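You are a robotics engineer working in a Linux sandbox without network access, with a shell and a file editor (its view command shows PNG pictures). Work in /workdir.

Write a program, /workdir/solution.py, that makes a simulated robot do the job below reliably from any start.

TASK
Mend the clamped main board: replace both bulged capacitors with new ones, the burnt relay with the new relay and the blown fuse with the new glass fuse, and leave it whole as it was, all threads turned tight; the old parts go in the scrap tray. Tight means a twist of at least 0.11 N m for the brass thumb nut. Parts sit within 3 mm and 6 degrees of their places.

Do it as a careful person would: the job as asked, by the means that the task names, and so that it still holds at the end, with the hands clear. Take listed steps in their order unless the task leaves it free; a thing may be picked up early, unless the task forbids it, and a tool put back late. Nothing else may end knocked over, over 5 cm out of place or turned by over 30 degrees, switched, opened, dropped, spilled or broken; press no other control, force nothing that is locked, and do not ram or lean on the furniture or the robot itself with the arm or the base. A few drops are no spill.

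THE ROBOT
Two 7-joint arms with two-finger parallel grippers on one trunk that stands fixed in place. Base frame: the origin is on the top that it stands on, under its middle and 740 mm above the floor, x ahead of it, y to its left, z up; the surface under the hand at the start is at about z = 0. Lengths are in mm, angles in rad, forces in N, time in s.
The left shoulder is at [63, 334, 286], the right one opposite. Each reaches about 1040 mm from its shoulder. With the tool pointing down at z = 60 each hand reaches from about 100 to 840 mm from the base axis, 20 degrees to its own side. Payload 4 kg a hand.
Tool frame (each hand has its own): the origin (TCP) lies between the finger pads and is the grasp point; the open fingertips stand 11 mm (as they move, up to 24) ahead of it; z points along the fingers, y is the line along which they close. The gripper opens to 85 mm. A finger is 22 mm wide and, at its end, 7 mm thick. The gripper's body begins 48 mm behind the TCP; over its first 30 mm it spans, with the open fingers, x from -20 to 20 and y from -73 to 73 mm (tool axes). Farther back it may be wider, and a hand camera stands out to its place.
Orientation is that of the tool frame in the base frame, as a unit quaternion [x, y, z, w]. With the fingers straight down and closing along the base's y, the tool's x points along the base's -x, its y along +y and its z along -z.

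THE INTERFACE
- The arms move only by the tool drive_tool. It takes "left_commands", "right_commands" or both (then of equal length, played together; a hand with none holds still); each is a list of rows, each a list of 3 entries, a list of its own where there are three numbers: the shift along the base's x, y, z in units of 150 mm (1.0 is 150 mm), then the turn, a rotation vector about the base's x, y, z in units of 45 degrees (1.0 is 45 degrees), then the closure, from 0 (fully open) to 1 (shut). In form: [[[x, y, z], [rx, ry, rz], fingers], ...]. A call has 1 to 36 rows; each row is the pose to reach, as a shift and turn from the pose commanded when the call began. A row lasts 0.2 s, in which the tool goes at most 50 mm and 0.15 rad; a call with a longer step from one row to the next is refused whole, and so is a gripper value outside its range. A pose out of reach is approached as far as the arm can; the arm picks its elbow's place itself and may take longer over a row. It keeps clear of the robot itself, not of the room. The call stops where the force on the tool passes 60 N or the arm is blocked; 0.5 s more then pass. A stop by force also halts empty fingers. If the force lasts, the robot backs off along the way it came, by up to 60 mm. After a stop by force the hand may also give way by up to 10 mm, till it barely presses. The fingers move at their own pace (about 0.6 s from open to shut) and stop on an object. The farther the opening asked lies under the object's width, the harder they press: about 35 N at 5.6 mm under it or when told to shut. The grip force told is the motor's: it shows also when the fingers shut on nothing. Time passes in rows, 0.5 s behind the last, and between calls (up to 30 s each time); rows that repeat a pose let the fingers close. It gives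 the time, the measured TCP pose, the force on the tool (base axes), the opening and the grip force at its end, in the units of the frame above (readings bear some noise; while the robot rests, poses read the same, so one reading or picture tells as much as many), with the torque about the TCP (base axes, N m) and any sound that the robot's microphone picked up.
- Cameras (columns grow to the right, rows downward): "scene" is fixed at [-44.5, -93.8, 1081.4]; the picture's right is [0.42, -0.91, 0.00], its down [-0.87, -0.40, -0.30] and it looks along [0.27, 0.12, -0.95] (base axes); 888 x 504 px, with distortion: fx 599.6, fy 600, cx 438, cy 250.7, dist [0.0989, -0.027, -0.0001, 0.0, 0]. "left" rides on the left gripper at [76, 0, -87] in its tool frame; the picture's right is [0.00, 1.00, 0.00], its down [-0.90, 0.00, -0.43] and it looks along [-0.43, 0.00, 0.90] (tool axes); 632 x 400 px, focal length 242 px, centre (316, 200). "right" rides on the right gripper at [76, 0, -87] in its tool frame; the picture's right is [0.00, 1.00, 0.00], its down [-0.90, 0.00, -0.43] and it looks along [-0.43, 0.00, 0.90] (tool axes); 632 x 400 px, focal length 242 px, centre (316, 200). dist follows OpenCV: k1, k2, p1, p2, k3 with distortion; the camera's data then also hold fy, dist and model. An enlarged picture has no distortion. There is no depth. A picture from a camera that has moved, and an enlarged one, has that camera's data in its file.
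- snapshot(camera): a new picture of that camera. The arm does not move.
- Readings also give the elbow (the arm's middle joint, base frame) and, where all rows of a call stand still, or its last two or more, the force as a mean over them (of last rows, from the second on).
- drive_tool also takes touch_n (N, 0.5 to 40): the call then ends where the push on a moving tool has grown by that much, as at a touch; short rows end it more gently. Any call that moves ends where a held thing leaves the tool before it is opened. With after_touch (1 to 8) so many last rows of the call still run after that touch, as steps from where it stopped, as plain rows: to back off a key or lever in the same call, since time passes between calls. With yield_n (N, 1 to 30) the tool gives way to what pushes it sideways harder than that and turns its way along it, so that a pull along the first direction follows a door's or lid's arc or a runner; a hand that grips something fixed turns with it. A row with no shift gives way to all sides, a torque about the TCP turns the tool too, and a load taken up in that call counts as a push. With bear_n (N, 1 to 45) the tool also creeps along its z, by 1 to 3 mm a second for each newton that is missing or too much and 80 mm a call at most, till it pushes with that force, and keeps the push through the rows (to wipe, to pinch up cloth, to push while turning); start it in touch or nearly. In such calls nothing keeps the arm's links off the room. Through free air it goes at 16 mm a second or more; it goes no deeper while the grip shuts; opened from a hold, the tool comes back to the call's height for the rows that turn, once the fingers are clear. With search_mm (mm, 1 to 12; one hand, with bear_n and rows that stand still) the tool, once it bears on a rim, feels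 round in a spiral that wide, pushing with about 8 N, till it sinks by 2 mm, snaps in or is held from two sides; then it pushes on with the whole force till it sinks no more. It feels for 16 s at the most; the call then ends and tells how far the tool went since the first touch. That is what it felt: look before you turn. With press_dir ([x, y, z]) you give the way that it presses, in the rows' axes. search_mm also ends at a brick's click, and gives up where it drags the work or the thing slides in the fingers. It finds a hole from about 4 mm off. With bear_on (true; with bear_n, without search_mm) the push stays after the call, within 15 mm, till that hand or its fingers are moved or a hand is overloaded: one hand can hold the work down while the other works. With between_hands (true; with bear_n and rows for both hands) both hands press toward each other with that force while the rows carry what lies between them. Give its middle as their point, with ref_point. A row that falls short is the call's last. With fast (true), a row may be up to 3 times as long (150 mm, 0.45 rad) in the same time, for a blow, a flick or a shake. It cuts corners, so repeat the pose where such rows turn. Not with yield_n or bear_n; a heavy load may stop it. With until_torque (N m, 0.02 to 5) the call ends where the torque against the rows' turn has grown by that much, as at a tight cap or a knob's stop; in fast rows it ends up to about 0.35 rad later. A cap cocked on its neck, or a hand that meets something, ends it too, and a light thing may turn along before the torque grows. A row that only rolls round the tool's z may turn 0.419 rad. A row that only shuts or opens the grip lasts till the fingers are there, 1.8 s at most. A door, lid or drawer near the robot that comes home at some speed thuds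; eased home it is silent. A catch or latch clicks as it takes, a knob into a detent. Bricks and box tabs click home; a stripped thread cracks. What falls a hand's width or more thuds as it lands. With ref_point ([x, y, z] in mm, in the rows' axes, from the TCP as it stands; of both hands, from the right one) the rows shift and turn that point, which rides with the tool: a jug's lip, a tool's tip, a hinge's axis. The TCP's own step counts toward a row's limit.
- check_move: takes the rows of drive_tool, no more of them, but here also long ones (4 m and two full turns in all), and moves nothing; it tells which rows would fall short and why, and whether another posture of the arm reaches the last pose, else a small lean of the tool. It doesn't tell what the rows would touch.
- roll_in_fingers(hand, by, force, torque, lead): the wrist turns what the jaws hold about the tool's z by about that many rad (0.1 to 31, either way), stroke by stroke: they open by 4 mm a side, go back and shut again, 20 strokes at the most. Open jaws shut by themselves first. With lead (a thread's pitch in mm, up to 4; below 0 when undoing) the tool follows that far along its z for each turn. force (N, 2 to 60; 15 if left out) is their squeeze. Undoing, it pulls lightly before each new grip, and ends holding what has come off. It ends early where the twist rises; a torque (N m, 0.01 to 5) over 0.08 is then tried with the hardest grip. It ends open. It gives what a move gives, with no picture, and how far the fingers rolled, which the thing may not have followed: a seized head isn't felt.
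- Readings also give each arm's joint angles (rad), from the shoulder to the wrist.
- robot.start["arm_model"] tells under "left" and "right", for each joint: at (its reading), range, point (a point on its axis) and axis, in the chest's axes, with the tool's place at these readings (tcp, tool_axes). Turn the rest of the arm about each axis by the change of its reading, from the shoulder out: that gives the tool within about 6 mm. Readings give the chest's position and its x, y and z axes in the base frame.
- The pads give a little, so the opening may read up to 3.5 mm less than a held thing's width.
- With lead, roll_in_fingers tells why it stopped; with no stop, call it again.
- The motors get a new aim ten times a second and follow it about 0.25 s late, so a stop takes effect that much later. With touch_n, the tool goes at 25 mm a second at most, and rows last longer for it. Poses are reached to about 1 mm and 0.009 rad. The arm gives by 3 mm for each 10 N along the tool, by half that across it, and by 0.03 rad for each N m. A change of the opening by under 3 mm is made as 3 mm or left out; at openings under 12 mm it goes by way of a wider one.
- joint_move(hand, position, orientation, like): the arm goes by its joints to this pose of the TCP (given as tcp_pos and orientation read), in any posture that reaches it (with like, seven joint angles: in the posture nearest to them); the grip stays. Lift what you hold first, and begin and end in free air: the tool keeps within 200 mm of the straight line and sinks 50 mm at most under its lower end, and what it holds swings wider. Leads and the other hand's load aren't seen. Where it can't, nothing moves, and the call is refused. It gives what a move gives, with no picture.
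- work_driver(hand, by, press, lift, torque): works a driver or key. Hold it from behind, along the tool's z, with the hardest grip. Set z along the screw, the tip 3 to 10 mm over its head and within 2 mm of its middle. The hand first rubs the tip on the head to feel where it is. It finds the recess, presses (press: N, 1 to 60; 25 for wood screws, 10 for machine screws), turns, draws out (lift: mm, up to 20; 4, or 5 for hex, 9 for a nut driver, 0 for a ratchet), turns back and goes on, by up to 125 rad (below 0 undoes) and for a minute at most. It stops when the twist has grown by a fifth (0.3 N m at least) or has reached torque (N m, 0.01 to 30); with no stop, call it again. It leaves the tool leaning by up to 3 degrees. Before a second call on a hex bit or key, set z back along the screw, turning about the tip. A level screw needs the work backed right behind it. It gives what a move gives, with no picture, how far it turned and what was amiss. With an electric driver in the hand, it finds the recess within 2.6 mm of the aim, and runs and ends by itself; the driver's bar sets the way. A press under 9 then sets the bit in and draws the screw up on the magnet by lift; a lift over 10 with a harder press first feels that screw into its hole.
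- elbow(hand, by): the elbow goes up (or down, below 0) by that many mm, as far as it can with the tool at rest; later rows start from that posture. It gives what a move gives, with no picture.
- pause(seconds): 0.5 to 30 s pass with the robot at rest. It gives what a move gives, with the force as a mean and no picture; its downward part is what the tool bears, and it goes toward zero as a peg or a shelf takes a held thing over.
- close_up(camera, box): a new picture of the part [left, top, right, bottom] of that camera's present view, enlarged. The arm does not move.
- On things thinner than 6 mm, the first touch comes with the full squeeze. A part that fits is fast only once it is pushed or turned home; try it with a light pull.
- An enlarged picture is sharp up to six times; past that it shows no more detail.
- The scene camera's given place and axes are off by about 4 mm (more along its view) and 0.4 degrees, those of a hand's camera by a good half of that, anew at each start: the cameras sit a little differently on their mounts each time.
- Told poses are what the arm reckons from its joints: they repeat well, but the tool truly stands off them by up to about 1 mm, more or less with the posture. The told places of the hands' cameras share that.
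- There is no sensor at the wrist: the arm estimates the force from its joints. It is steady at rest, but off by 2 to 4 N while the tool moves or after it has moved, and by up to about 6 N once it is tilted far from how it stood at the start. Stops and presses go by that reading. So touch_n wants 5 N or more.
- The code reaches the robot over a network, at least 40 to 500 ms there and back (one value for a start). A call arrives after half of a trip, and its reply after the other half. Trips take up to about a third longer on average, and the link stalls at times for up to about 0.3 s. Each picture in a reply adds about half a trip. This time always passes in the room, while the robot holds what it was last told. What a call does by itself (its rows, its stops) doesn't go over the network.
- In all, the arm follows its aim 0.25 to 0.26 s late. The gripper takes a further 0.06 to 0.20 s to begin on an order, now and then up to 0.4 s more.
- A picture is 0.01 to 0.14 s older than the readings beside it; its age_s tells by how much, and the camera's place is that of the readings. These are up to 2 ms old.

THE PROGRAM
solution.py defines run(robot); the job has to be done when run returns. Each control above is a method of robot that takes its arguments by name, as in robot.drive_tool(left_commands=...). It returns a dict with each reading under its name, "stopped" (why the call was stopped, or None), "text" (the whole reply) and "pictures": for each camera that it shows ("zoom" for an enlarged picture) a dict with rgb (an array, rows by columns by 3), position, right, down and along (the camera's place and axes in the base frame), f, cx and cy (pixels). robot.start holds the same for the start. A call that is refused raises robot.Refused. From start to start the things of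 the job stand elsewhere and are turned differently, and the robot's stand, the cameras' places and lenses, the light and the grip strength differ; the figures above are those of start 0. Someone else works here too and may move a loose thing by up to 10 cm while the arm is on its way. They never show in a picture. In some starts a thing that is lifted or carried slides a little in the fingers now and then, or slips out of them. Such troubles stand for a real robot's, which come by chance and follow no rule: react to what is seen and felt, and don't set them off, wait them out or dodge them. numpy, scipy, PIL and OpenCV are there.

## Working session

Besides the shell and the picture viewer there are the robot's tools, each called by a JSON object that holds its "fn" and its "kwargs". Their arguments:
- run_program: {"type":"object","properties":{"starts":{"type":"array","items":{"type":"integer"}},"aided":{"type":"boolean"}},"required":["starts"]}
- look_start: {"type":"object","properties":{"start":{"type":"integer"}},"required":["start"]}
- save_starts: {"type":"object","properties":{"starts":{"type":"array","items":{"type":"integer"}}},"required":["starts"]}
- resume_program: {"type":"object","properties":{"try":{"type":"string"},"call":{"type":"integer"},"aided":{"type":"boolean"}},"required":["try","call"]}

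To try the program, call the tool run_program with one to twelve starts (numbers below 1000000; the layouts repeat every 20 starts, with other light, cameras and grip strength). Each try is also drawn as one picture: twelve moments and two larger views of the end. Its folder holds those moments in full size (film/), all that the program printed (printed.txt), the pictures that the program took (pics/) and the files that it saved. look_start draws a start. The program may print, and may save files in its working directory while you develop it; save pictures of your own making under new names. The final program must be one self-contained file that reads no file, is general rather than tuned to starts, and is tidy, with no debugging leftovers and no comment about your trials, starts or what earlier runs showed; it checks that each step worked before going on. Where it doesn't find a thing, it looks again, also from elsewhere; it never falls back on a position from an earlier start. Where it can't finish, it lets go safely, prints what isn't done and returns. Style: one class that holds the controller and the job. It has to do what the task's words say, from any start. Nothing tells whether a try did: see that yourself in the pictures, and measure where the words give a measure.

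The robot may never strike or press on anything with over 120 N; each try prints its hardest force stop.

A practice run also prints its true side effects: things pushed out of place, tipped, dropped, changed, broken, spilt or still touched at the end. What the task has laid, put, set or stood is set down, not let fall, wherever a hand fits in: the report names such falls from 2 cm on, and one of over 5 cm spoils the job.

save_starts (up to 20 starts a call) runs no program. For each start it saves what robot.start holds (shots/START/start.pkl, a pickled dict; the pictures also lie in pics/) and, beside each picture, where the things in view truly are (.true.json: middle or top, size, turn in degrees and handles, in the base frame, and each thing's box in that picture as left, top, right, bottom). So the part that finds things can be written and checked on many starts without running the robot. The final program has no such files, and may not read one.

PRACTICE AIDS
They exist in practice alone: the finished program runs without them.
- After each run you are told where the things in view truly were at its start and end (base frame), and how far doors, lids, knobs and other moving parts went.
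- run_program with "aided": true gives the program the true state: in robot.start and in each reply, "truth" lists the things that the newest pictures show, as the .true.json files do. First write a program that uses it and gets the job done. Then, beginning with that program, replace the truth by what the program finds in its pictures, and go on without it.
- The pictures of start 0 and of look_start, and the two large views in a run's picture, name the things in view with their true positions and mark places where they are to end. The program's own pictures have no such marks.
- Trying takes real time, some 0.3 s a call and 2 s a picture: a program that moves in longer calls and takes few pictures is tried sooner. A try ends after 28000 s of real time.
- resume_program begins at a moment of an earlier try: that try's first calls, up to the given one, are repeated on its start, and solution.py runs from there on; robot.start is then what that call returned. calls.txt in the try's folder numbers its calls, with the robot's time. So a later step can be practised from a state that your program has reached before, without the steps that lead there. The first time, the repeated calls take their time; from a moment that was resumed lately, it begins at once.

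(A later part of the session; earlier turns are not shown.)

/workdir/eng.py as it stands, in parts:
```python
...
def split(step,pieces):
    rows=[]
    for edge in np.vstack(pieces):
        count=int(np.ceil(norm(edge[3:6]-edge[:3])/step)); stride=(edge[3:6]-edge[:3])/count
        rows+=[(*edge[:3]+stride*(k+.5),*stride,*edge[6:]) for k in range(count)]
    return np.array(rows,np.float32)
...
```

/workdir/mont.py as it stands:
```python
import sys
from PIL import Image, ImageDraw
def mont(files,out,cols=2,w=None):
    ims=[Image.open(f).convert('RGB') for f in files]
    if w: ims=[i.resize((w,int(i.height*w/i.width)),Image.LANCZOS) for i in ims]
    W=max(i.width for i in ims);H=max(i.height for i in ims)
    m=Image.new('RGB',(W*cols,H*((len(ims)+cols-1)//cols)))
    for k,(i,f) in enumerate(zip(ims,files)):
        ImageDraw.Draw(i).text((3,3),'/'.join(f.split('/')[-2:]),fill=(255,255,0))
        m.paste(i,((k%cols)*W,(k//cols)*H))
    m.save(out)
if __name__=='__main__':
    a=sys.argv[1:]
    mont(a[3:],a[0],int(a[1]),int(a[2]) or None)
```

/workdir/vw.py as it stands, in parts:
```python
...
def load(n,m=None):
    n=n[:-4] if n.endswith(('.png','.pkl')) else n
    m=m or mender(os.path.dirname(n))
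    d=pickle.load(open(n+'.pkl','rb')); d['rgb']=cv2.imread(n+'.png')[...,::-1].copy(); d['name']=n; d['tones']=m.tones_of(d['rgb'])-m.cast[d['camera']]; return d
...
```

View /tmp/m482.png

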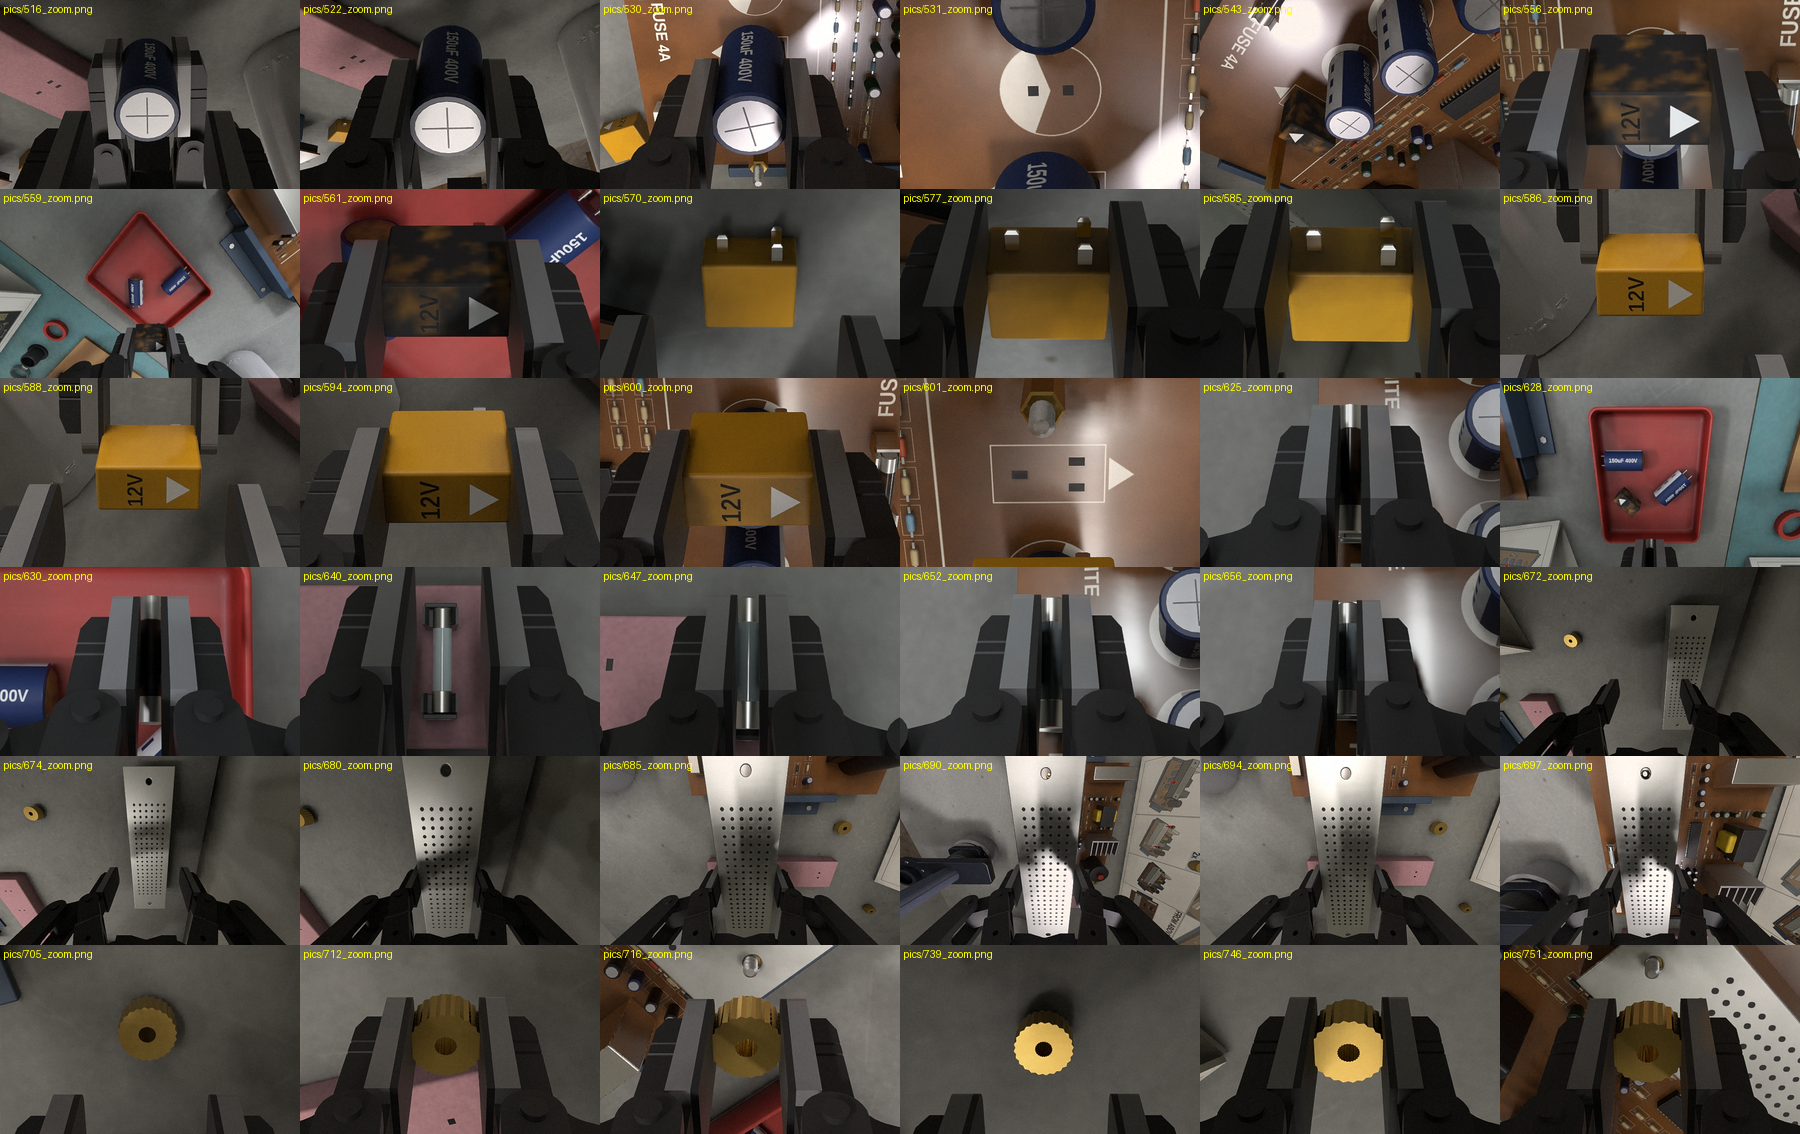

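{"fn": "run_program", "kwargs": {"starts": [484,485,486,487,488,489,490,491]}}

```text
start 484: the program ran to its end; ended at 1465 s after 547 calls; force stops 0; side effects: none; picture: runs/032_start484/film.png
truly, at the start (base frame, mm): shield cover middle [240.0, 30.0, 60.0], turned -90.0 degrees; filter capacitor middle [153.0, -261.0, 11.0], turned -93.0 degrees; filter capacitor middle [206.0, -302.0, 11.0], turned -117.0 degrees; relay middle [446.0, -269.0, 7.0], turned -130.0 degrees; glass fuse middle [194.0, -230.0, 31.0], turned -90.0 degrees; brass thumb nut middle [240.0, 119.0, 90.0], turned -90.0 degrees; brass thumb nut middle [240.0, -59.0, 90.0], turned -90.0 degrees; blown fuse middle [191.0, 30.0, 46.0], turned -90.0 degrees; scrap top [370.0, 280.0, 4.0], turned -90.0 degrees; main board leaflet middle [526.0, -18.0, 133.0], turned -95.0 degrees; scrap tray middle [370.0, 280.0, 14.0], turned -90.0 degrees; lock ring middle [430.0, 465.0, 6.0], turned -90.0 degrees; six-pole ring middle [285.0, 470.0, 21.0], turned -90.0 degrees; magnet sleeve middle [430.0, 540.0, 15.0], turned -90.0 degrees
truly, at the end (base frame, mm): shield cover middle [241.0, 31.0, 59.0], turned -90.0 degrees; filter capacitor middle [240.0, 84.0, 52.0], turned -90.0 degrees; glass fuse middle [191.0, 30.0, 46.0], turned 90.0 degrees; brass thumb nut middle [240.0, 119.0, 90.0], turned -88.0 degrees; brass thumb nut middle [240.0, -59.0, 90.0], turned -80.0 degrees; bulged capacitor middle [357.0, 277.0, 15.0], turned 88.0 degrees; bulged capacitor middle [419.0, 284.0, 23.0], turned -18.0 degrees; burnt relay middle [332.0, 306.0, 11.0], turned -95.0 degrees; blown fuse middle [393.0, 307.0, 7.0], turned -45.0 degrees; scrap top [370.0, 280.0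, 4.0], turned -90.0 degrees; button board middle [361.0, 580.0, 28.0], turned -90.0 degrees; six-pole ring middle [285.0, 470.0, 21.0], turned -90.0 degrees; purity ring middle [285.0, 540.0, 21.0], turned -90.0 degrees; magnet sleeve middle [430.0, 540.0, 15.0], turned -90.0 degrees; lock ring middle [430.0, 465.0, 6.0], turned -90.0 degrees; television leaflet middle [579.0, 630.0, 133.0], turned -90.0 degrees
The board is mended.

start 485: the program ran to its end; ended at 1584 s after 616 calls; force stops 0; side effects: none; picture: runs/032_start485/film.png
truly, at the start (base frame, mm): shield cover middle [290.0, 30.0, 60.0], turned -90.0 degrees; filter capacitor middle [363.0, -184.0, 11.0], turned -17.0 degrees; filter capacitor middle [470.0, -280.0, 11.0], turned -177.0 degrees; relay middle [157.0, 39.0, 7.0], turned 165.0 degrees; glass fuse middle [244.0, -230.0, 31.0], turned -90.0 degrees; brass thumb nut middle [290.0, 119.0, 90.0], turned -90.0 degrees; brass thumb nut middle [290.0, -59.0, 90.0], turned -90.0 degrees; blown fuse middle [241.0, 30.0, 46.0], turned -90.0 degrees; scrap top [420.0, 280.0, 4.0], turned -90.0 degrees; scrap tray middle [420.0, 280.0, 14.0], turned -90.0 degrees; main board leaflet middle [571.0, -23.0, 133.0], turned -89.0 degrees; six-pole ring middle [335.0, 470.0, 21.0], turned -90.0 degrees; four-pole ring middle [255.0, 470.0, 21.0], turned -90.0 degrees; lock ring middle [480.0, 465.0, 6.0], turned -90.0 degrees; purity ring middle [335.0, 540.0, 21.0], turned -90.0 degrees; six-pole ring middle [255.0, 540.0, 21.0], turned -90.0 degrees
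truly, at the end (base frame, mm): shield cover middle [290.0, 30.0, 59.0], turned -90.0 degrees; filter capacitor middle [290.0, 84.0, 52.0], turned -90.0 degrees; filter capacitor middle [290.0, 48.0, 52.0], turned -90.0 degrees; relay middle [290.0, -24.0, 45.0], turned -90.0 degrees; glass fuse middle [241.0, 30.0, 46.0], turned 90.0 degrees; brass thumb nut middle [290.0, 119.0, 90.0], turned 134.0 degrees; brass thumb nut middle [290.0, -59.0, 90.0], turned -85.0 degrees; bulged capacitor middle [437.0, 317.0, 23.0], turned -105.0 degrees; burnt relay middle [464.0, 253.0, 20.0], turned 0.0 degrees; blown fuse middle [379.0, 306.0, 7.0], turned 0.0 degrees; six-pole ring middle [335.0, 470.0, 21.0], turned -90.0 degrees; purity ring middle [335.0, 540.0, 21.0], turned -90.0 degrees; four-pole ring middle [255.0, 470.0, 21.0], turned -90.0 degrees; four-pole ring middle [335.0, 610.0, 21.0], turned -90.0 degrees; six-pole ring middle [255.0, 540.0, 21.0], turned -90.0 degrees; magnet sleeve middle [480.0, 540.0, 15.0], turned -90.0 degrees
Trouble: the first new capacitor slipped out of the left hand.
The board is mended.

start 486: the program ran to its end; ended at 1747 s after 617 calls; force stops 0; side effects: none; picture: runs/032_start486/film.png
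truly, at the start (base frame, mm): shield cover middle [290.0, 80.0, 60.0], turned -90.0 degrees; filter capacitor middle [486.0, -91.0, 11.0], turned -89.0 degrees; filter capacitor middle [292.0, -101.0, 11.0], turned 111.0 degrees; relay middle [345.0, -103.0, 7.0], turned -6.0 degrees; glass fuse middle [244.0, -180.0, 31.0], turned -90.0 degrees; brass thumb nut middle [290.0, 169.0, 90.0], turned -90.0 degrees; brass thumb nut middle [290.0, -9.0, 90.0], turned -90.0 degrees; blown fuse middle [241.0, 80.0, 46.0], turned -90.0 degrees; scrap top [420.0, 330.0, 4.0], turned -90.0 degrees; scrap tray middle [420.0, 330.0, 14.0], turned -90.0 degrees; main board leaflet middle [621.0, 4.0, 133.0], turned -90.0 degrees; lock ring middle [480.0, 515.0, 6.0], turned -90.0 degrees; six-pole ring middle [335.0, 520.0, 21.0], turned -90.0 degrees; magnet sleeve middle [480.0, 590.0, 15.0], turned -90.0 degrees; four-pole ring middle [255.0, 520.0, 21.0], turned -90.0 degrees; purity ring middle [335.0, 590.0, 21.0], turned -90.0 degrees
truly, at the end (base frame, mm): shield cover middle [290.0, 81.0, 59.0], turned -90.0 degrees; filter capacitor middle [290.0, 62.0, 52.0], turned -90.0 degrees; filter capacitor middle [290.0, 98.0, 52.0], turned -90.0 degrees; filter capacitor middle [290.0, 134.0, 52.0], turned -90.0 degrees; relay middle [290.0, 26.0, 45.0], turned -90.0 degrees; glass fuse middle [241.0, 80.0, 46.0], turned 90.0 degrees; brass thumb nut middle [290.0, 169.0, 90.0], turned 122.0 degrees; brass thumb nut middle [290.0, -9.0, 90.0], turned -154.0 degrees; bulged capacitor middle [401.0, 313.0, 15.0], turned 0.0 degrees; bulged capacitor middle [450.0, 357.0, 15.0], turned 90.0 degrees; burnt relay middle [451.0, 318.0, 11.0], turned 1.0 degrees; blown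 fuse middle [376.0, 357.0, 7.0], turned -90.0 degrees; scrap top [420.0, 330.0, 4.0], turned -90.0 degrees; six-pole ring middle [335.0, 520.0, 21.0], turned -90.0 degrees; purity ring middle [335.0, 590.0, 21.0], turned -90.0 degrees; four-pole ring middle [255.0, 520.0, 21.0], turned -90.0 degrees
Trouble: the new relay slipped out of the left hand.
The board is mended.

start 487: the program ran to its end; ended at 1871 s after 682 calls; force stops 0; side effects: none; picture: runs/032_start487/film.png
truly, at the start (base frame, mm): shield cover middle [290.0, 180.0, 60.0], turned -90.0 degrees; filter capacitor middle [164.0, -2.0, 11.0], turned 85.0 degrees; filter capacitor middle [196.0, -154.0, 11.0], turned -27.0 degrees; relay middle [202.0, 115.0, 7.0], turned 118.0 degrees; glass fuse middle [244.0, -80.0, 31.0], turned -90.0 degrees; brass thumb nut middle [290.0, 269.0, 90.0], turned -90.0 degrees; brass thumb nut middle [290.0, 91.0, 90.0], turned -90.0 degrees; blown fuse middle [241.0, 180.0, 46.0], turned -90.0 degrees; scrap top [420.0, 430.0, 4.0], turned -90.0 degrees; scrap tray middle [420.0, 430.0, 14.0], turned -90.0 degrees; main board leaflet middle [584.0, 40.0, 133.0], turned -84.0 degrees; six-pole ring middle [335.0, 620.0, 21.0], turned -90.0 degrees; lock ring middle [480.0, 615.0, 6.0], turned -90.0 degrees; four-pole ring middle [255.0, 620.0, 21.0], turned -90.0 degrees; magnet sleeve middle [480.0, 690.0, 15.0], turned -90.0 degrees; purity ring middle [335.0, 690.0, 21.0], turned -90.0 degrees
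truly, at the end (base frame, mm): shield cover middle [291.0, 180.0, 59.0], turned -90.0 degrees; glass fuse middle [241.0, 180.0, 46.0], turned 90.0 degrees; brass thumb nut middle [290.0, 269.0, 90.0], turned -121.0 degrees; brass thumb nut middle [290.0, 91.0, 90.0], turned -55.0 degrees; bulged capacitor middle [399.0, 425.0, 15.0], turned -134.0 degrees; bulged capacitor middle [460.0, 457.0, 15.0], turned -122.0 degrees; burnt relay middle [462.0, 402.0, 20.0], turned -45.0 degrees; blown fuse middle [441.0, 426.0, 7.0], turned -135.0 degrees; scrap top [420.0, 430.0, 4.0], turned -90.0 degrees; scrap tray middle [420.0, 430.0, 14.0], turned -90.0 degrees; six-pole ring middle [335.0, 620.0, 21.0], turned -90.0 degrees; four-pole ring middle [255.0, 620.0, 21.0], turned -90.0 degrees; lock ring middle [480.0, 615.0, 6.0], turned -90.0 degrees; purity ring middle [335.0, 690.0, 21.0], turned -90.0 degrees; button board middle [411.0, 730.0, 28.0], turned -90.0 degrees; six-pole ring middle [255.0, 690.0, 21.0], turned -90.0 degrees
Trouble: the left nut slipped out of the right hand.
Trouble: the first new capacitor slipped out of the left hand.
Trouble: the second new capacitor is no longer where it was.
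The board is mended.

start 488: the program ran to its end; ended at 1519 s after 605 calls; force stops 0; side effects: none; picture: runs/032_start488/film.png
truly, at the start (base frame, mm): shield cover middle [240.0, 30.0, 60.0], turned -90.0 degrees; filter capacitor middle [323.0, -180.0, 11.0], turned -144.0 degrees; filter capacitor middle [155.0, -75.0, 11.0], turned 76.0 degrees; relay middle [416.0, -70.0, 7.0], turned -116.0 degrees; glass fuse middle [194.0, -230.0, 31.0], turned -90.0 degrees; brass thumb nut middle [240.0, 119.0, 90.0], turned -90.0 degrees; brass thumb nut middle [240.0, -59.0, 90.0], turned -90.0 degrees; blown fuse middle [191.0, 30.0, 46.0], turned -90.0 degrees; scrap top [370.0, 280.0, 4.0], turned -90.0 degrees; main board leaflet middle [571.0, 22.0, 133.0], turned -91.0 degrees; scrap tray middle [370.0, 280.0, 14.0], turned -90.0 degrees; six-pole ring middle [285.0, 470.0, 21.0], turned -90.0 degrees; lock ring middle [430.0, 465.0, 6.0], turned -90.0 degrees
truly, at the end (base frame, mm): shield cover middle [240.0, 29.0, 59.0], turned -90.0 degrees; filter capacitor middle [240.0, 84.0, 52.0], turned -90.0 degrees; filter capacitor middle [240.0, 48.0, 52.0], turned -90.0 degrees; filter capacitor middle [240.0, 12.0, 52.0], turned -90.0 degrees; relay middle [240.0, -24.0, 45.0], turned -90.0 degrees; glass fuse middle [191.0, 30.0, 46.0], turned 90.0 degrees; brass thumb nut middle [240.0, 119.0, 90.0], turned -91.0 degrees; brass thumb nut middle [240.0, -59.0, 90.0], turned 10.0 degrees; bulged capacitor middle [338.0, 254.0, 15.0], turned -1.0 degrees; bulged capacitor middle [369.0, 293.0, 15.0], turned 51.0 degrees; burnt relay middle [413.0, 252.0, 20.0], turned -45.0 degrees; blown fuse middle [415.0, 307.0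, 7.0], turned -90.0 degrees; scrap top [370.0, 280.0, 4.0], turned -90.0 degrees; button board middle [361.0, 580.0, 28.0], turned -90.0 degrees; six-pole ring middle [285.0, 470.0, 21.0], turned -90.0 degrees; purity ring middle [285.0, 540.0, 21.0], turned -90.0 degrees
The board is mended.

start 489: the program ran to its end; ended at 1656 s after 564 calls; force stops 0; side effects: none; picture: runs/032_start489/film.png
truly, at the start (base frame, mm): shield cover middle [190.0, 30.0, 60.0], turned -90.0 degrees; filter capacitor middle [124.0, -136.0, 11.0], turned -28.0 degrees; filter capacitor middle [386.0, -262.0, 11.0], turned 127.0 degrees; glass fuse middle [144.0, -230.0, 31.0], turned -90.0 degrees; brass thumb nut middle [190.0, 119.0, 90.0], turned -90.0 degrees; brass thumb nut middle [190.0, -59.0, 90.0], turned -90.0 degrees; blown fuse middle [141.0, 30.0, 46.0], turned -90.0 degrees; scrap top [320.0, 280.0, 4.0], turned -90.0 degrees; main board leaflet middle [519.0, -30.0, 133.0], turned -90.0 degrees; scrap tray middle [320.0, 280.0, 14.0], turned -90.0 degrees; lock ring middle [380.0, 465.0, 6.0], turned -90.0 degrees; six-pole ring middle [235.0, 470.0, 21.0], turned -90.0 degrees; magnet sleeve middle [380.0, 540.0, 15.0], turned -90.0 degrees; four-pole ring middle [155.0, 470.0, 21.0], turned -90.0 degrees; purity ring middle [235.0, 540.0, 21.0], turned -90.0 degrees; button board middle [311.0, 580.0, 28.0], turned -90.0 degrees
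truly, at the end (base frame, mm): shield cover middle [190.0, 30.0, 59.0], turned -90.0 degrees; filter capacitor middle [190.0, 12.0, 52.0], turned -90.0 degrees; filter capacitor middle [190.0, 48.0, 52.0], turned -90.0 degrees; filter capacitor middle [190.0, 84.0, 52.0], turned -90.0 degrees; relay middle [190.0, -23.0, 45.0], turned -90.0 degrees; glass fuse middle [141.0, 30.0, 46.0], turned 90.0 degrees; brass thumb nut middle [190.0, 119.0, 90.0], turned -87.0 degrees; brass thumb nut middle [190.0, -59.0, 90.0], turned -20.0 degrees; bulged capacitor middle [292.0, 274.0, 15.0], turned 42.0 degrees; bulged capacitor middle [361.0, 314.0, 15.0], turned -132.0 degrees; burnt relay middle [361.0, 253.0, 20.0], turned -45.0 degrees; blown fuse middle [345.0, 284.0, 7.0], turned 44.0 degrees; scrap top [320.0, 280.0, 4.0], turned -90.0 degrees; television leaflet middle [528.0, 630.0, 133.0], turned -90.0 degrees; button board middle [311.0, 580.0, 28.0], turned -90.0 degrees; magnet sleeve middle [380.0, 540.0, 15.0], turned -90.0 degrees
The board is mended.

start 490: the program ran to its end; ended at 1660 s after 584 calls; force stops 0; side effects: none; picture: runs/032_start490/film.png
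truly, at the start (base frame, mm): shield cover middle [240.0, 30.0, 60.0], turned -90.0 degrees; filter capacitor middle [312.0, -290.0, 11.0], turned -105.0 degrees; filter capacitor middle [124.0, -99.0, 11.0], turned 81.0 degrees; relay middle [409.0, -68.0, 7.0], turned 176.0 degrees; glass fuse middle [194.0, -230.0, 31.0], turned -90.0 degrees; brass thumb nut middle [240.0, 119.0, 90.0], turned -90.0 degrees; brass thumb nut middle [240.0, -59.0, 90.0], turned -90.0 degrees; blown fuse middle [191.0, 30.0, 46.0], turned -90.0 degrees; scrap top [370.0, 280.0, 4.0], turned -90.0 degrees; television leaflet middle [578.0, 630.0, 133.0], turned -90.0 degrees; lock ring middle [430.0, 465.0, 6.0], turned -90.0 degrees; magnet sleeve middle [430.0, 540.0, 15.0], turned -90.0 degrees; main board leaflet middle [558.0, -33.0, 133.0], turned -93.0 degrees; button board middle [361.0, 580.0, 28.0], turned -90.0 degrees; yoke clamp middle [430.0, 611.0, 5.0], turned -90.0 degrees; scrap tray middle [370.0, 280.0, 14.0], turned -90.0 degrees
truly, at the end (base frame, mm): shield cover middle [240.0, 30.0, 59.0], turned -90.0 degrees; filter capacitor middle [240.0, 84.0, 52.0], turned -90.0 degrees; filter capacitor middle [240.0, 48.0, 52.0], turned -90.0 degrees; filter capacitor middle [240.0, 12.0, 52.0], turned -90.0 degrees; glass fuse middle [191.0, 30.0, 46.0], turned 90.0 degrees; brass thumb nut middle [240.0, 119.0, 90.0], turned -128.0 degrees; brass thumb nut middle [240.0, -59.0, 90.0], turned 64.0 degrees; bulged capacitor middle [352.0, 252.0, 15.0], turned 1.0 degrees; bulged capacitor middle [373.0, 309.0, 15.0], turned -135.0 degrees; burnt relay middle [412.0, 252.0, 20.0], turned -45.0 degrees; blown fuse middle [331.0, 307.0, 7.0], turned -91.0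 degrees; scrap top [370.0, 280.0, 4.0], turned -90.0 degrees; button board middle [361.0, 580.0, 28.0], turned -90.0 degrees; six-pole ring middle [285.0, 470.0, 21.0], turned -90.0 degrees; purity ring middle [285.0, 540.0, 21.0], turned -90.0 degrees; magnet sleeve middle [430.0, 540.0, 15.0], turned -90.0 degrees
Trouble: the right hand closed to 0.0 mm on the new relay.
The board is mended.

start 491: the program ran to its end; ended at 1505 s after 586 calls; force stops 0; side effects: none; picture: runs/032_start491/film.png
truly, at the start (base frame, mm): shield cover middle [240.0, 80.0, 60.0], turned -90.0 degrees; filter capacitor middle [136.0, -248.0, 11.0], turned -88.0 degrees; filter capacitor middle [190.0, -233.0, 11.0], turned 123.0 degrees; relay middle [103.0, 14.0, 7.0], turned 128.0 degrees; glass fuse middle [194.0, -180.0, 31.0], turned -90.0 degrees; brass thumb nut middle [240.0, 169.0, 90.0], turned -90.0 degrees; brass thumb nut middle [240.0, -9.0, 90.0], turned -90.0 degrees; blown fuse middle [191.0, 80.0, 46.0], turned -90.0 degrees; scrap top [370.0, 330.0, 4.0], turned -90.0 degrees; main board leaflet middle [498.0, -1.0, 133.0], turned -88.0 degrees; six-pole ring middle [285.0, 520.0, 21.0], turned -90.0 degrees; button board middle [361.0, 630.0, 28.0], turned -90.0 degrees; lock ring middle [430.0, 515.0, 6.0], turned -90.0 degrees; magnet sleeve middle [430.0, 590.0, 15.0], turned -90.0 degrees; purity ring middle [285.0, 590.0, 21.0], turned -90.0 degrees; scrap tray middle [370.0, 330.0, 14.0], turned -90.0 degrees
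truly, at the end (base frame, mm): shield cover middle [240.0, 81.0, 59.0], turned -90.0 degrees; relay middle [240.0, 26.0, 45.0], turned -90.0 degrees; glass fuse middle [191.0, 80.0, 46.0], turned 90.0 degrees; brass thumb nut middle [240.0, 169.0, 90.0], turned -51.0 degrees; brass thumb nut middle [240.0, -9.0, 90.0], turned -90.0 degrees; bulged capacitor middle [346.0, 302.0, 15.0], turned -177.0 degrees; bulged capacitor middle [394.0, 333.0, 15.0], turned -1.0 degrees; burnt relay middle [355.0, 352.0, 11.0], turned 12.0 degrees; blown fuse middle [412.0, 306.0, 7.0], turned 90.0 degrees; scrap top [370.0, 330.0, 4.0], turned -90.0 degrees; six-pole ring middle [285.0, 520.0, 21.0], turned -90.0 degrees; lock ring middle [430.0, 515.0, 6.0], turned -90.0 degrees; button board middle [361.0, 630.0, 28.0], turned -90.0 degrees; purity ring middle [285.0, 590.0, 21.0], turned -90.0 degrees; magnet sleeve middle [430.0, 590.0, 15.0], turned -90.0 degrees; four-pole ring middle [205.0, 520.0, 21.0], turned -90.0 degrees
Trouble: the right hand closed to 0.0 mm on the left nut.
The board is mended.
```

```bash
cd /workdir && cat > /tmp/pick.py <<'E'
import sys, json, glob, numpy as np
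from mont import mont
out=[]
for s in (484,485,487,490,491):
    d=f'runs/032_start{s}'
    z=sorted(glob.glob(d+'/pics/*_zoom.png'))
    print(s,len(z),sorted(x.split('/')[-1] for x in glob.glob(d+'/film/*')))
E
PYTHONPATH=. python3 /tmp/pick.py; python3 mont.py /tmp/b.png 3 620 runs/032_start48{4,5,7}/film/08_* runs/032_start48{4,5,7}/film/09_* runs/032_start48{4,5,7}/film/11_* runs/032_start49{0,1}/film/08_* runs/032_start490/film/09_*; python3 mont.py /tmp/c.png 6 300 $(ls runs/032_start485/pics/*_zoom.png | tail -48 | head -36)
```

```text
484 84 ['00_0s.png', '01_58s.png', '02_80s.png', '03_136s.png', '04_210s.png', '05_332s.png', '06_464s.png', '07_670s.png', '08_775s.png', '09_954s.png', '10_1175s.png', '11_1465s.png']
485 95 ['00_0s.png', '01_66s.png', '02_97s.png', '03_149s.png', '04_239s.png', '05_384s.png', '06_557s.png', '07_690s.png', '08_852s.png', '09_998s.png', '10_1276s.png', '11_1584s.png']
487 102 ['00_0s.png', '01_77s.png', '02_111s.png', '03_174s.png', '04_280s.png', '05_417s.png', '06_634s.png', '07_750s.png', '08_928s.png', '09_1147s.png', '10_1415s.png', '11_1871s.png']
490 86 ['00_0s.png', '01_61s.png', '02_102s.png', '03_148s.png', '04_241s.png', '05_385s.png', '06_574s.png', '07_752s.png', '08_931s.png', '09_1068s.png', '10_1357s.png', '11_1660s.png']
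491 89 ['00_0s.png', '01_65s.png', '02_92s.png', '03_146s.png', '04_266s.png', '05_382s.png', '06_537s.png', '07_704s.png', '08_839s.png', '09_1041s.png', '10_1213s.png', '11_1505s.png']
```

View /tmp/b.png

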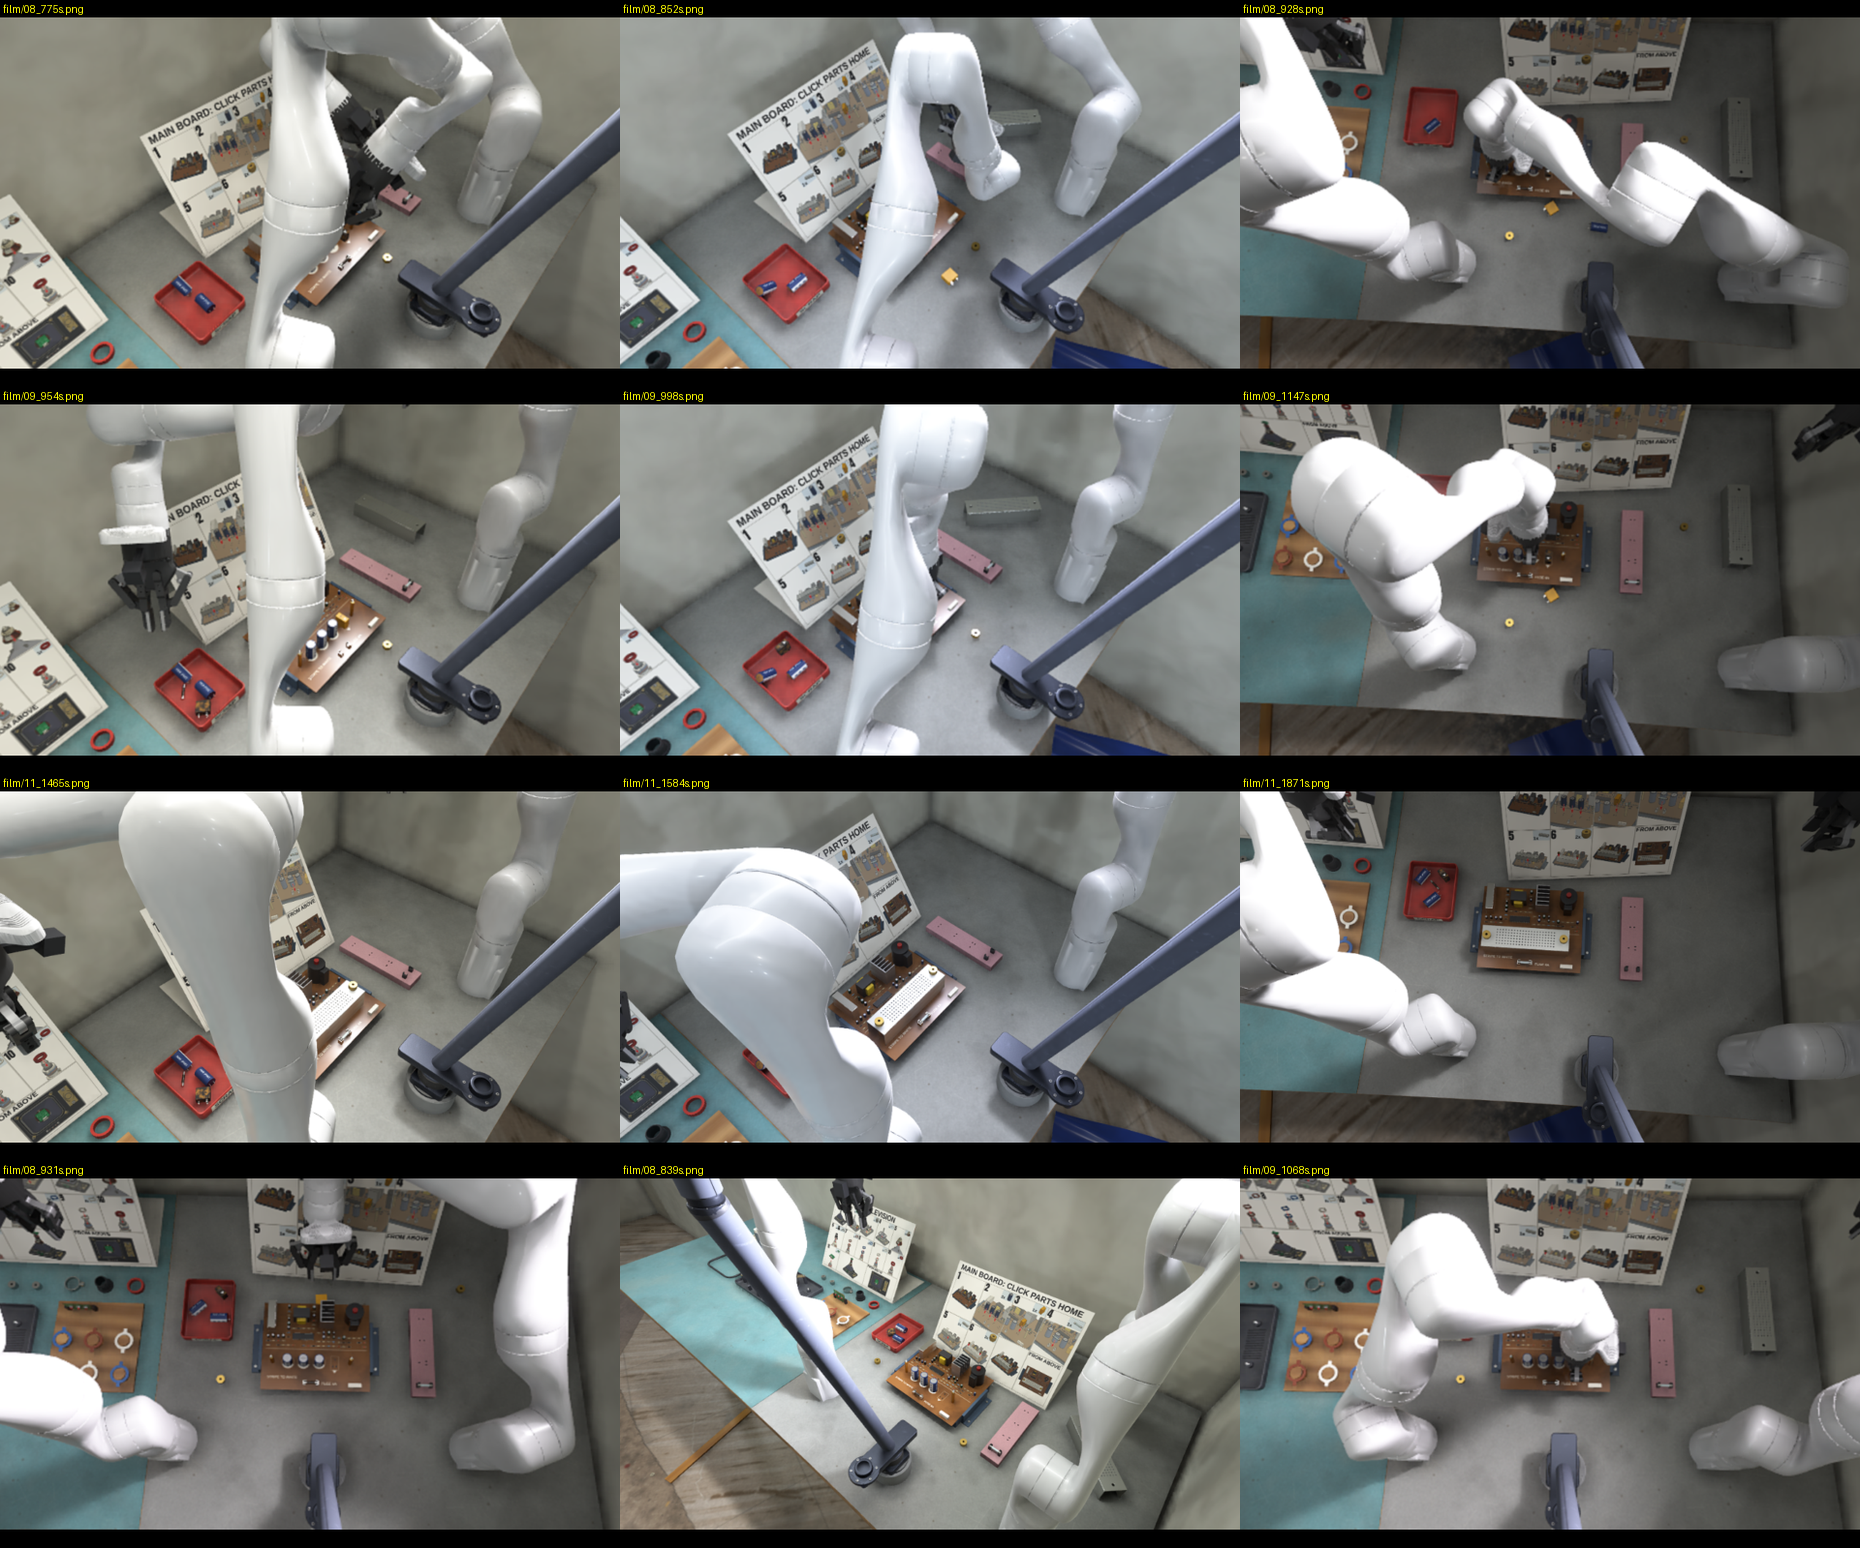

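View /tmp/c.png

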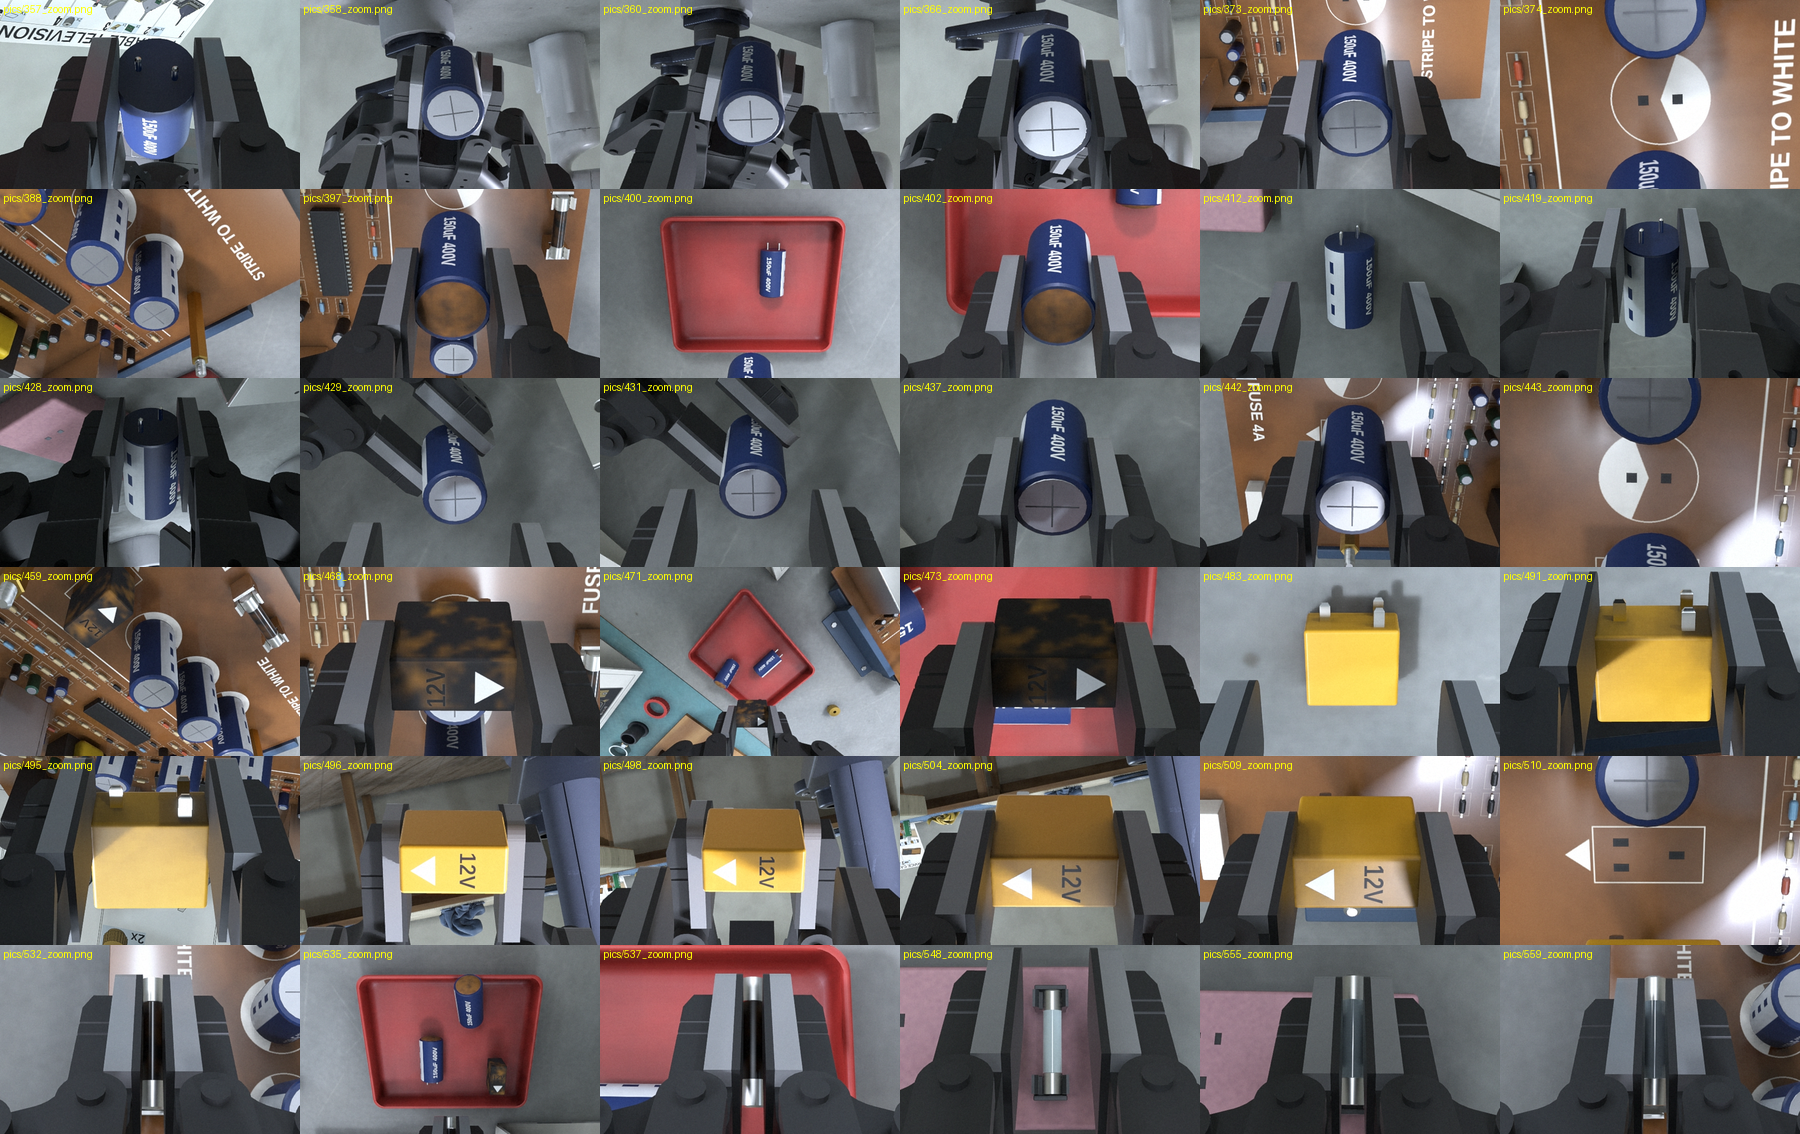

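```bash
cd /workdir && python3 - <<'E'
import json,glob
f=sorted(glob.glob('shots/*/pics/*.true.json')+glob.glob('shots/*/*.true.json'))
seen=set()
for x in f[:30]:
    d=json.load(open(x))
    items=d if isinstance(d,list) else d.get('things',d)
    for t in (items if isinstance(items,list) else items.values()):
        n=t.get('name') if isinstance(t,dict) else None
        if n and 'scrap' in n and n not in seen:
            seen.add(n); print(x,t)
E
sed -n 1544,1566p solution.py; sed -n 1864,1878p solution.py; sed -n 1301,1303p solution.py; grep -n "TRAY" solution.py | head; sed -n 1,94p solution.py
```

```text
shots/0/pics/000_left.true.json {'name': 'scrap', 'top': [370.0, 280.0, 4.0], 'size': [114.0, 144.0], 'yaw': -90.0}
shots/0/pics/000_left.true.json {'name': 'scrap tray', 'centre': [370.0, 280.0, 14.0], 'size': [120.0, 150.0, 28.0], 'yaw': -90.0, 'tilt': 0, 'foot_top_z': [0.0, 28.0], 'box': [191, 0, 285, 109]}
    def tray_spots(self, hand):
        """Brings a hand over the tray and checks on that; returns spots (crowding, point) on its floor."""
        self.work_with(hand)
        for _ in range(3):
            tray = self.things["tray"]
            if not self.view_from(hand, middle_of("tray", tray), 230, slants=(14, 26), skip=self.things):
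                break
            view = self.enlarge(hand, corners_of("tray", tray, 10))
            tray, share = self.locate([view], "tray", [tray], shift(*middle_of("tray", tray)),
                                      (6, 6, 0.02, 0.02, 0.02, 4))
            floor = carry(tray, lattice(np.arange(-72, 73, 3), np.arange(-57, 58, 3), 10))
            free = sample(self.coloured(view["tones"], "tray"), self.project(view, floor)) > 0.4
            if share > SEEN and free.mean() > 0.5:
                self.things["tray"] = tray
                room = 3 * cv2.distanceTransform(np.pad(free, 1).astype(np.uint8), cv2.DIST_L2, 3)[1:-1, 1:-1]
                return [(max(0, 32 - room[row, column]) / 4, floor[row, column] - (0, 0, 6))
                        for row in range(10, 39, 7) for column in (10, 19, 28)]
            self.search("tray")
        raise NoWay(f"the {hand} hand does not get to the tray")

    # ---------------------------------------------------------------- grips

    @staticmethod
    def scrap(self, name):
        """Pulls a worn part out and lays it in the tray."""
        if name in self.astray:
            self.search(name)
            if self.in_tray(middle_of(name, self.things[name])):
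                return
        hand = self.get_hold_of(name, (LEFT, RIGHT))
        try:
            self.lay_on(hand, self.tray_spots(hand))
        except NoWay:
            self.lay_in_the_open(hand, [OTHER[hand]])
            raise

    # ---------------------------------------------------------------- turning a part upright

    def in_tray(self, point):
        return "tray" in self.things and (np.abs(carry(inverse(self.things["tray"]), point)) < (72, 57, 30)).all()

"""Mend the clamped main board with two arms and their hand cameras.

Lengths are in mm, forces in N. A pose is a 4 x 4 matrix in the base frame.
The board's frame lies on the bench under the middle of the shield cover, with y along the cover.
A part's frame lies in the middle of its underside, with z up and its stripe or triangle toward -x.
"""
from contextlib import suppress
from functools import partial
from itertools import islice, product

import cv2
import numpy as np
from scipy.optimize import least_squares
from scipy.spatial import ConvexHull
from scipy.spatial.transform import Rotation

LEFT, RIGHT = "left", "right"
OTHER = {LEFT: RIGHT, RIGHT: LEFT}
ACROSS, UP = np.eye(3)[1:]  # in a tool's frame the fingers close along the first
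DOWN = np.diag([-1.0, 1.0, -1.0, 1.0])
RESTING = (0.1, 0.0, 1.55, 0.0, 1.49)  # joints 2 to 6 of an arm that waits
FAR = 40.0  # gaps wider than this all count the same

# The board's drawing, in the board's frame.
BOARD_TOP = 35.5
COVER_TOP = 83.3
STUD_TOP = 90.0
STUDS = (89.0, -89.0)
CAPACITOR_SOCKETS = (54.0, 18.0, -18.0)
RELAY_SOCKET = -54.0
FUSE_SEAT = (-49.0, 0.0, 46.0)
SPARE_FUSE = (-84.0, 0.0, 31.0)  # in the foam's frame
END_PLATE = (1.8, 46.2)  # how far a clip's end plate stands out beyond the fuse, and its height
FUSE_RINGS = (0.1, 6.35, 25.65, 31.9)  # where its caps begin and end
THREAD_PITCH = 0.8
THREAD_LENGTH = 25.0  # rad: a nut needs more than this to come off its stud, or to get down to the cover
TIGHT = 0.2  # N m
COLLAR = (6.75, 4.0)  # radius and height of the nut's foot
COVER_LIFT, COVER_SLIDE = 13.0, 210.0  # the cover's ends are open, so just over the studs it can slide off

# Half extents along x and y, corner radius and height of each part's body.
BODIES = {
    "capacitor": (11.0, 11.0, 11.0, 40.0),
    "relay": (14.0, 7.0, 0.0, 26.0),
    "fuse": (3.15, 3.15, 3.15, 32.0),
    "nut": (9.2, 9.2, 9.2, 14.0),
    "cover": (26.0, 102.0, 0.0, 47.5),
    "tray": (75.0, 60.0, 12.0, 28.0),
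    "foam": (108.5, 26.5, 0.0, 20.0),
}
PINS = {"capacitor": ((-5, 0), (5, 0)), "relay": ((-8, -4), (-8, 4), (8, 0))}
HOLES = {"capacitor": (3.0, 3.0), "relay": (4.6, 2.4)}
PIN_LENGTH = 6.0
DISC = (9.0, 40.3)  # radius and height of the metal top of a capacitor
FOOT_GRIP = {"capacitor": 14.0, "relay": 10.0}  # how much of a body the fingers cover from below
TOP_GRIP = {"capacitor": 20.0, "relay": 13.0, "nut": 11.5, "cover": 20.0}  # and from above
SLIDES = (0, 7, -7, 10, -10, 13, -13, 16, -16)  # how far off its middle a loose part may be gripped
NUTS = ("left nut", "right nut")
REPLACEMENTS = {"first bulged capacitor": "first new capacitor", "second bulged capacitor": "second new capacitor",
                "burnt relay": "new relay", "blown fuse": "new fuse"}
HOVER = 55.0
SEEN, GLIMPSED = 0.26, 0.15  # the share of its edges that a thing has to show in the open, and between the fingers
OFFSETS = np.array([(0, 0, 0), (0, 0, 0), (0, 1, 0), (0, -1, 0), (1, 0, 0), (-1, 0, 0), (1, 1, 0), (-1, -1, 0),
                    (1, -1, 0), (-1, 1, 0)], float)  # tried in turn where a part misses its place
DOT_PITCH = np.array([6.667, 6.643])  # of the 6 x 21 dots on the cover

# Each colour's hue among log(red / green) and log(blue / green), the hue's spread, the saturations where the colour
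# begins and is full, and the share of these that glare takes away.
COLOURS = {"board": (-43, 0, 0.08, 0.25, 0), "foam": (17, 0, 0.1, 0.2, 0), "tray": (-1, 0, 0.35, 0.6, 0.3),
           "capacitor": (110, 0, 0.16, 0.34, 0), "relay": (-75, 8, 0.2, 0.45, 0.55), "nut": (-76, 3, 0.12, 0.34, 0.3)}

# The board seen from above: colour, height, then x from, x to, y from, y to and weight of each patch.
BOARD_PATTERN = [
    ("board", 36, [(-85, 168, -132, 132, -1), (-65, 148, -112, 112, 1), (-30, 30, -104, 104, 0)]),
    ("board", 83, [(-45, 45, -100, 100, 1), (-26, 26, -100, 100, -2)]),
    ("nut", 95, [(-8, 8, 81, 97, 10), (-8, 8, -97, -81, 10)]),
]

LEAFLET = (210.0, 298.0, 27.0)  # half its width, the length of its face and how far that leans back
LAMP = (90, 310, -610, -490, 765, 1200)
PLATE = (-64, 145, -136, 117, 27, 36)  # the board itself stands out over its clamp

# What stands fixed round the board: x from, x to, y from, y to, height.
FIXTURES = {
    "board": [(-20, 100, -136, 117, 36), (-20, 100, -144, -135, 40), (-20, 100, 116, 125, 40),
              (-20, 100, -162, 143, 7), (-11, -3, -156, 137, 10), (81, 89, -156, 137, 10), (-59, -48, -122, -90, 47),
              (36, 143, -130, 105, 40), (52, 143, -130, 105, 54)],
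    "tall parts": [(68, 142, -122, 97, 98)],
    "clips": [(-56, -42, -18, -10, 50), (-56, -42, 10, 18, 50)],
    "walls": [(435, 900, -900, 1500, 2000), (-900, 900, -900, -610, 2000)],
    "next bench": [(-100, 435, 395, 700, 90), (225, 435, 375, 900, 275), (-300, 435, 640, 1500, 330)],
}
```

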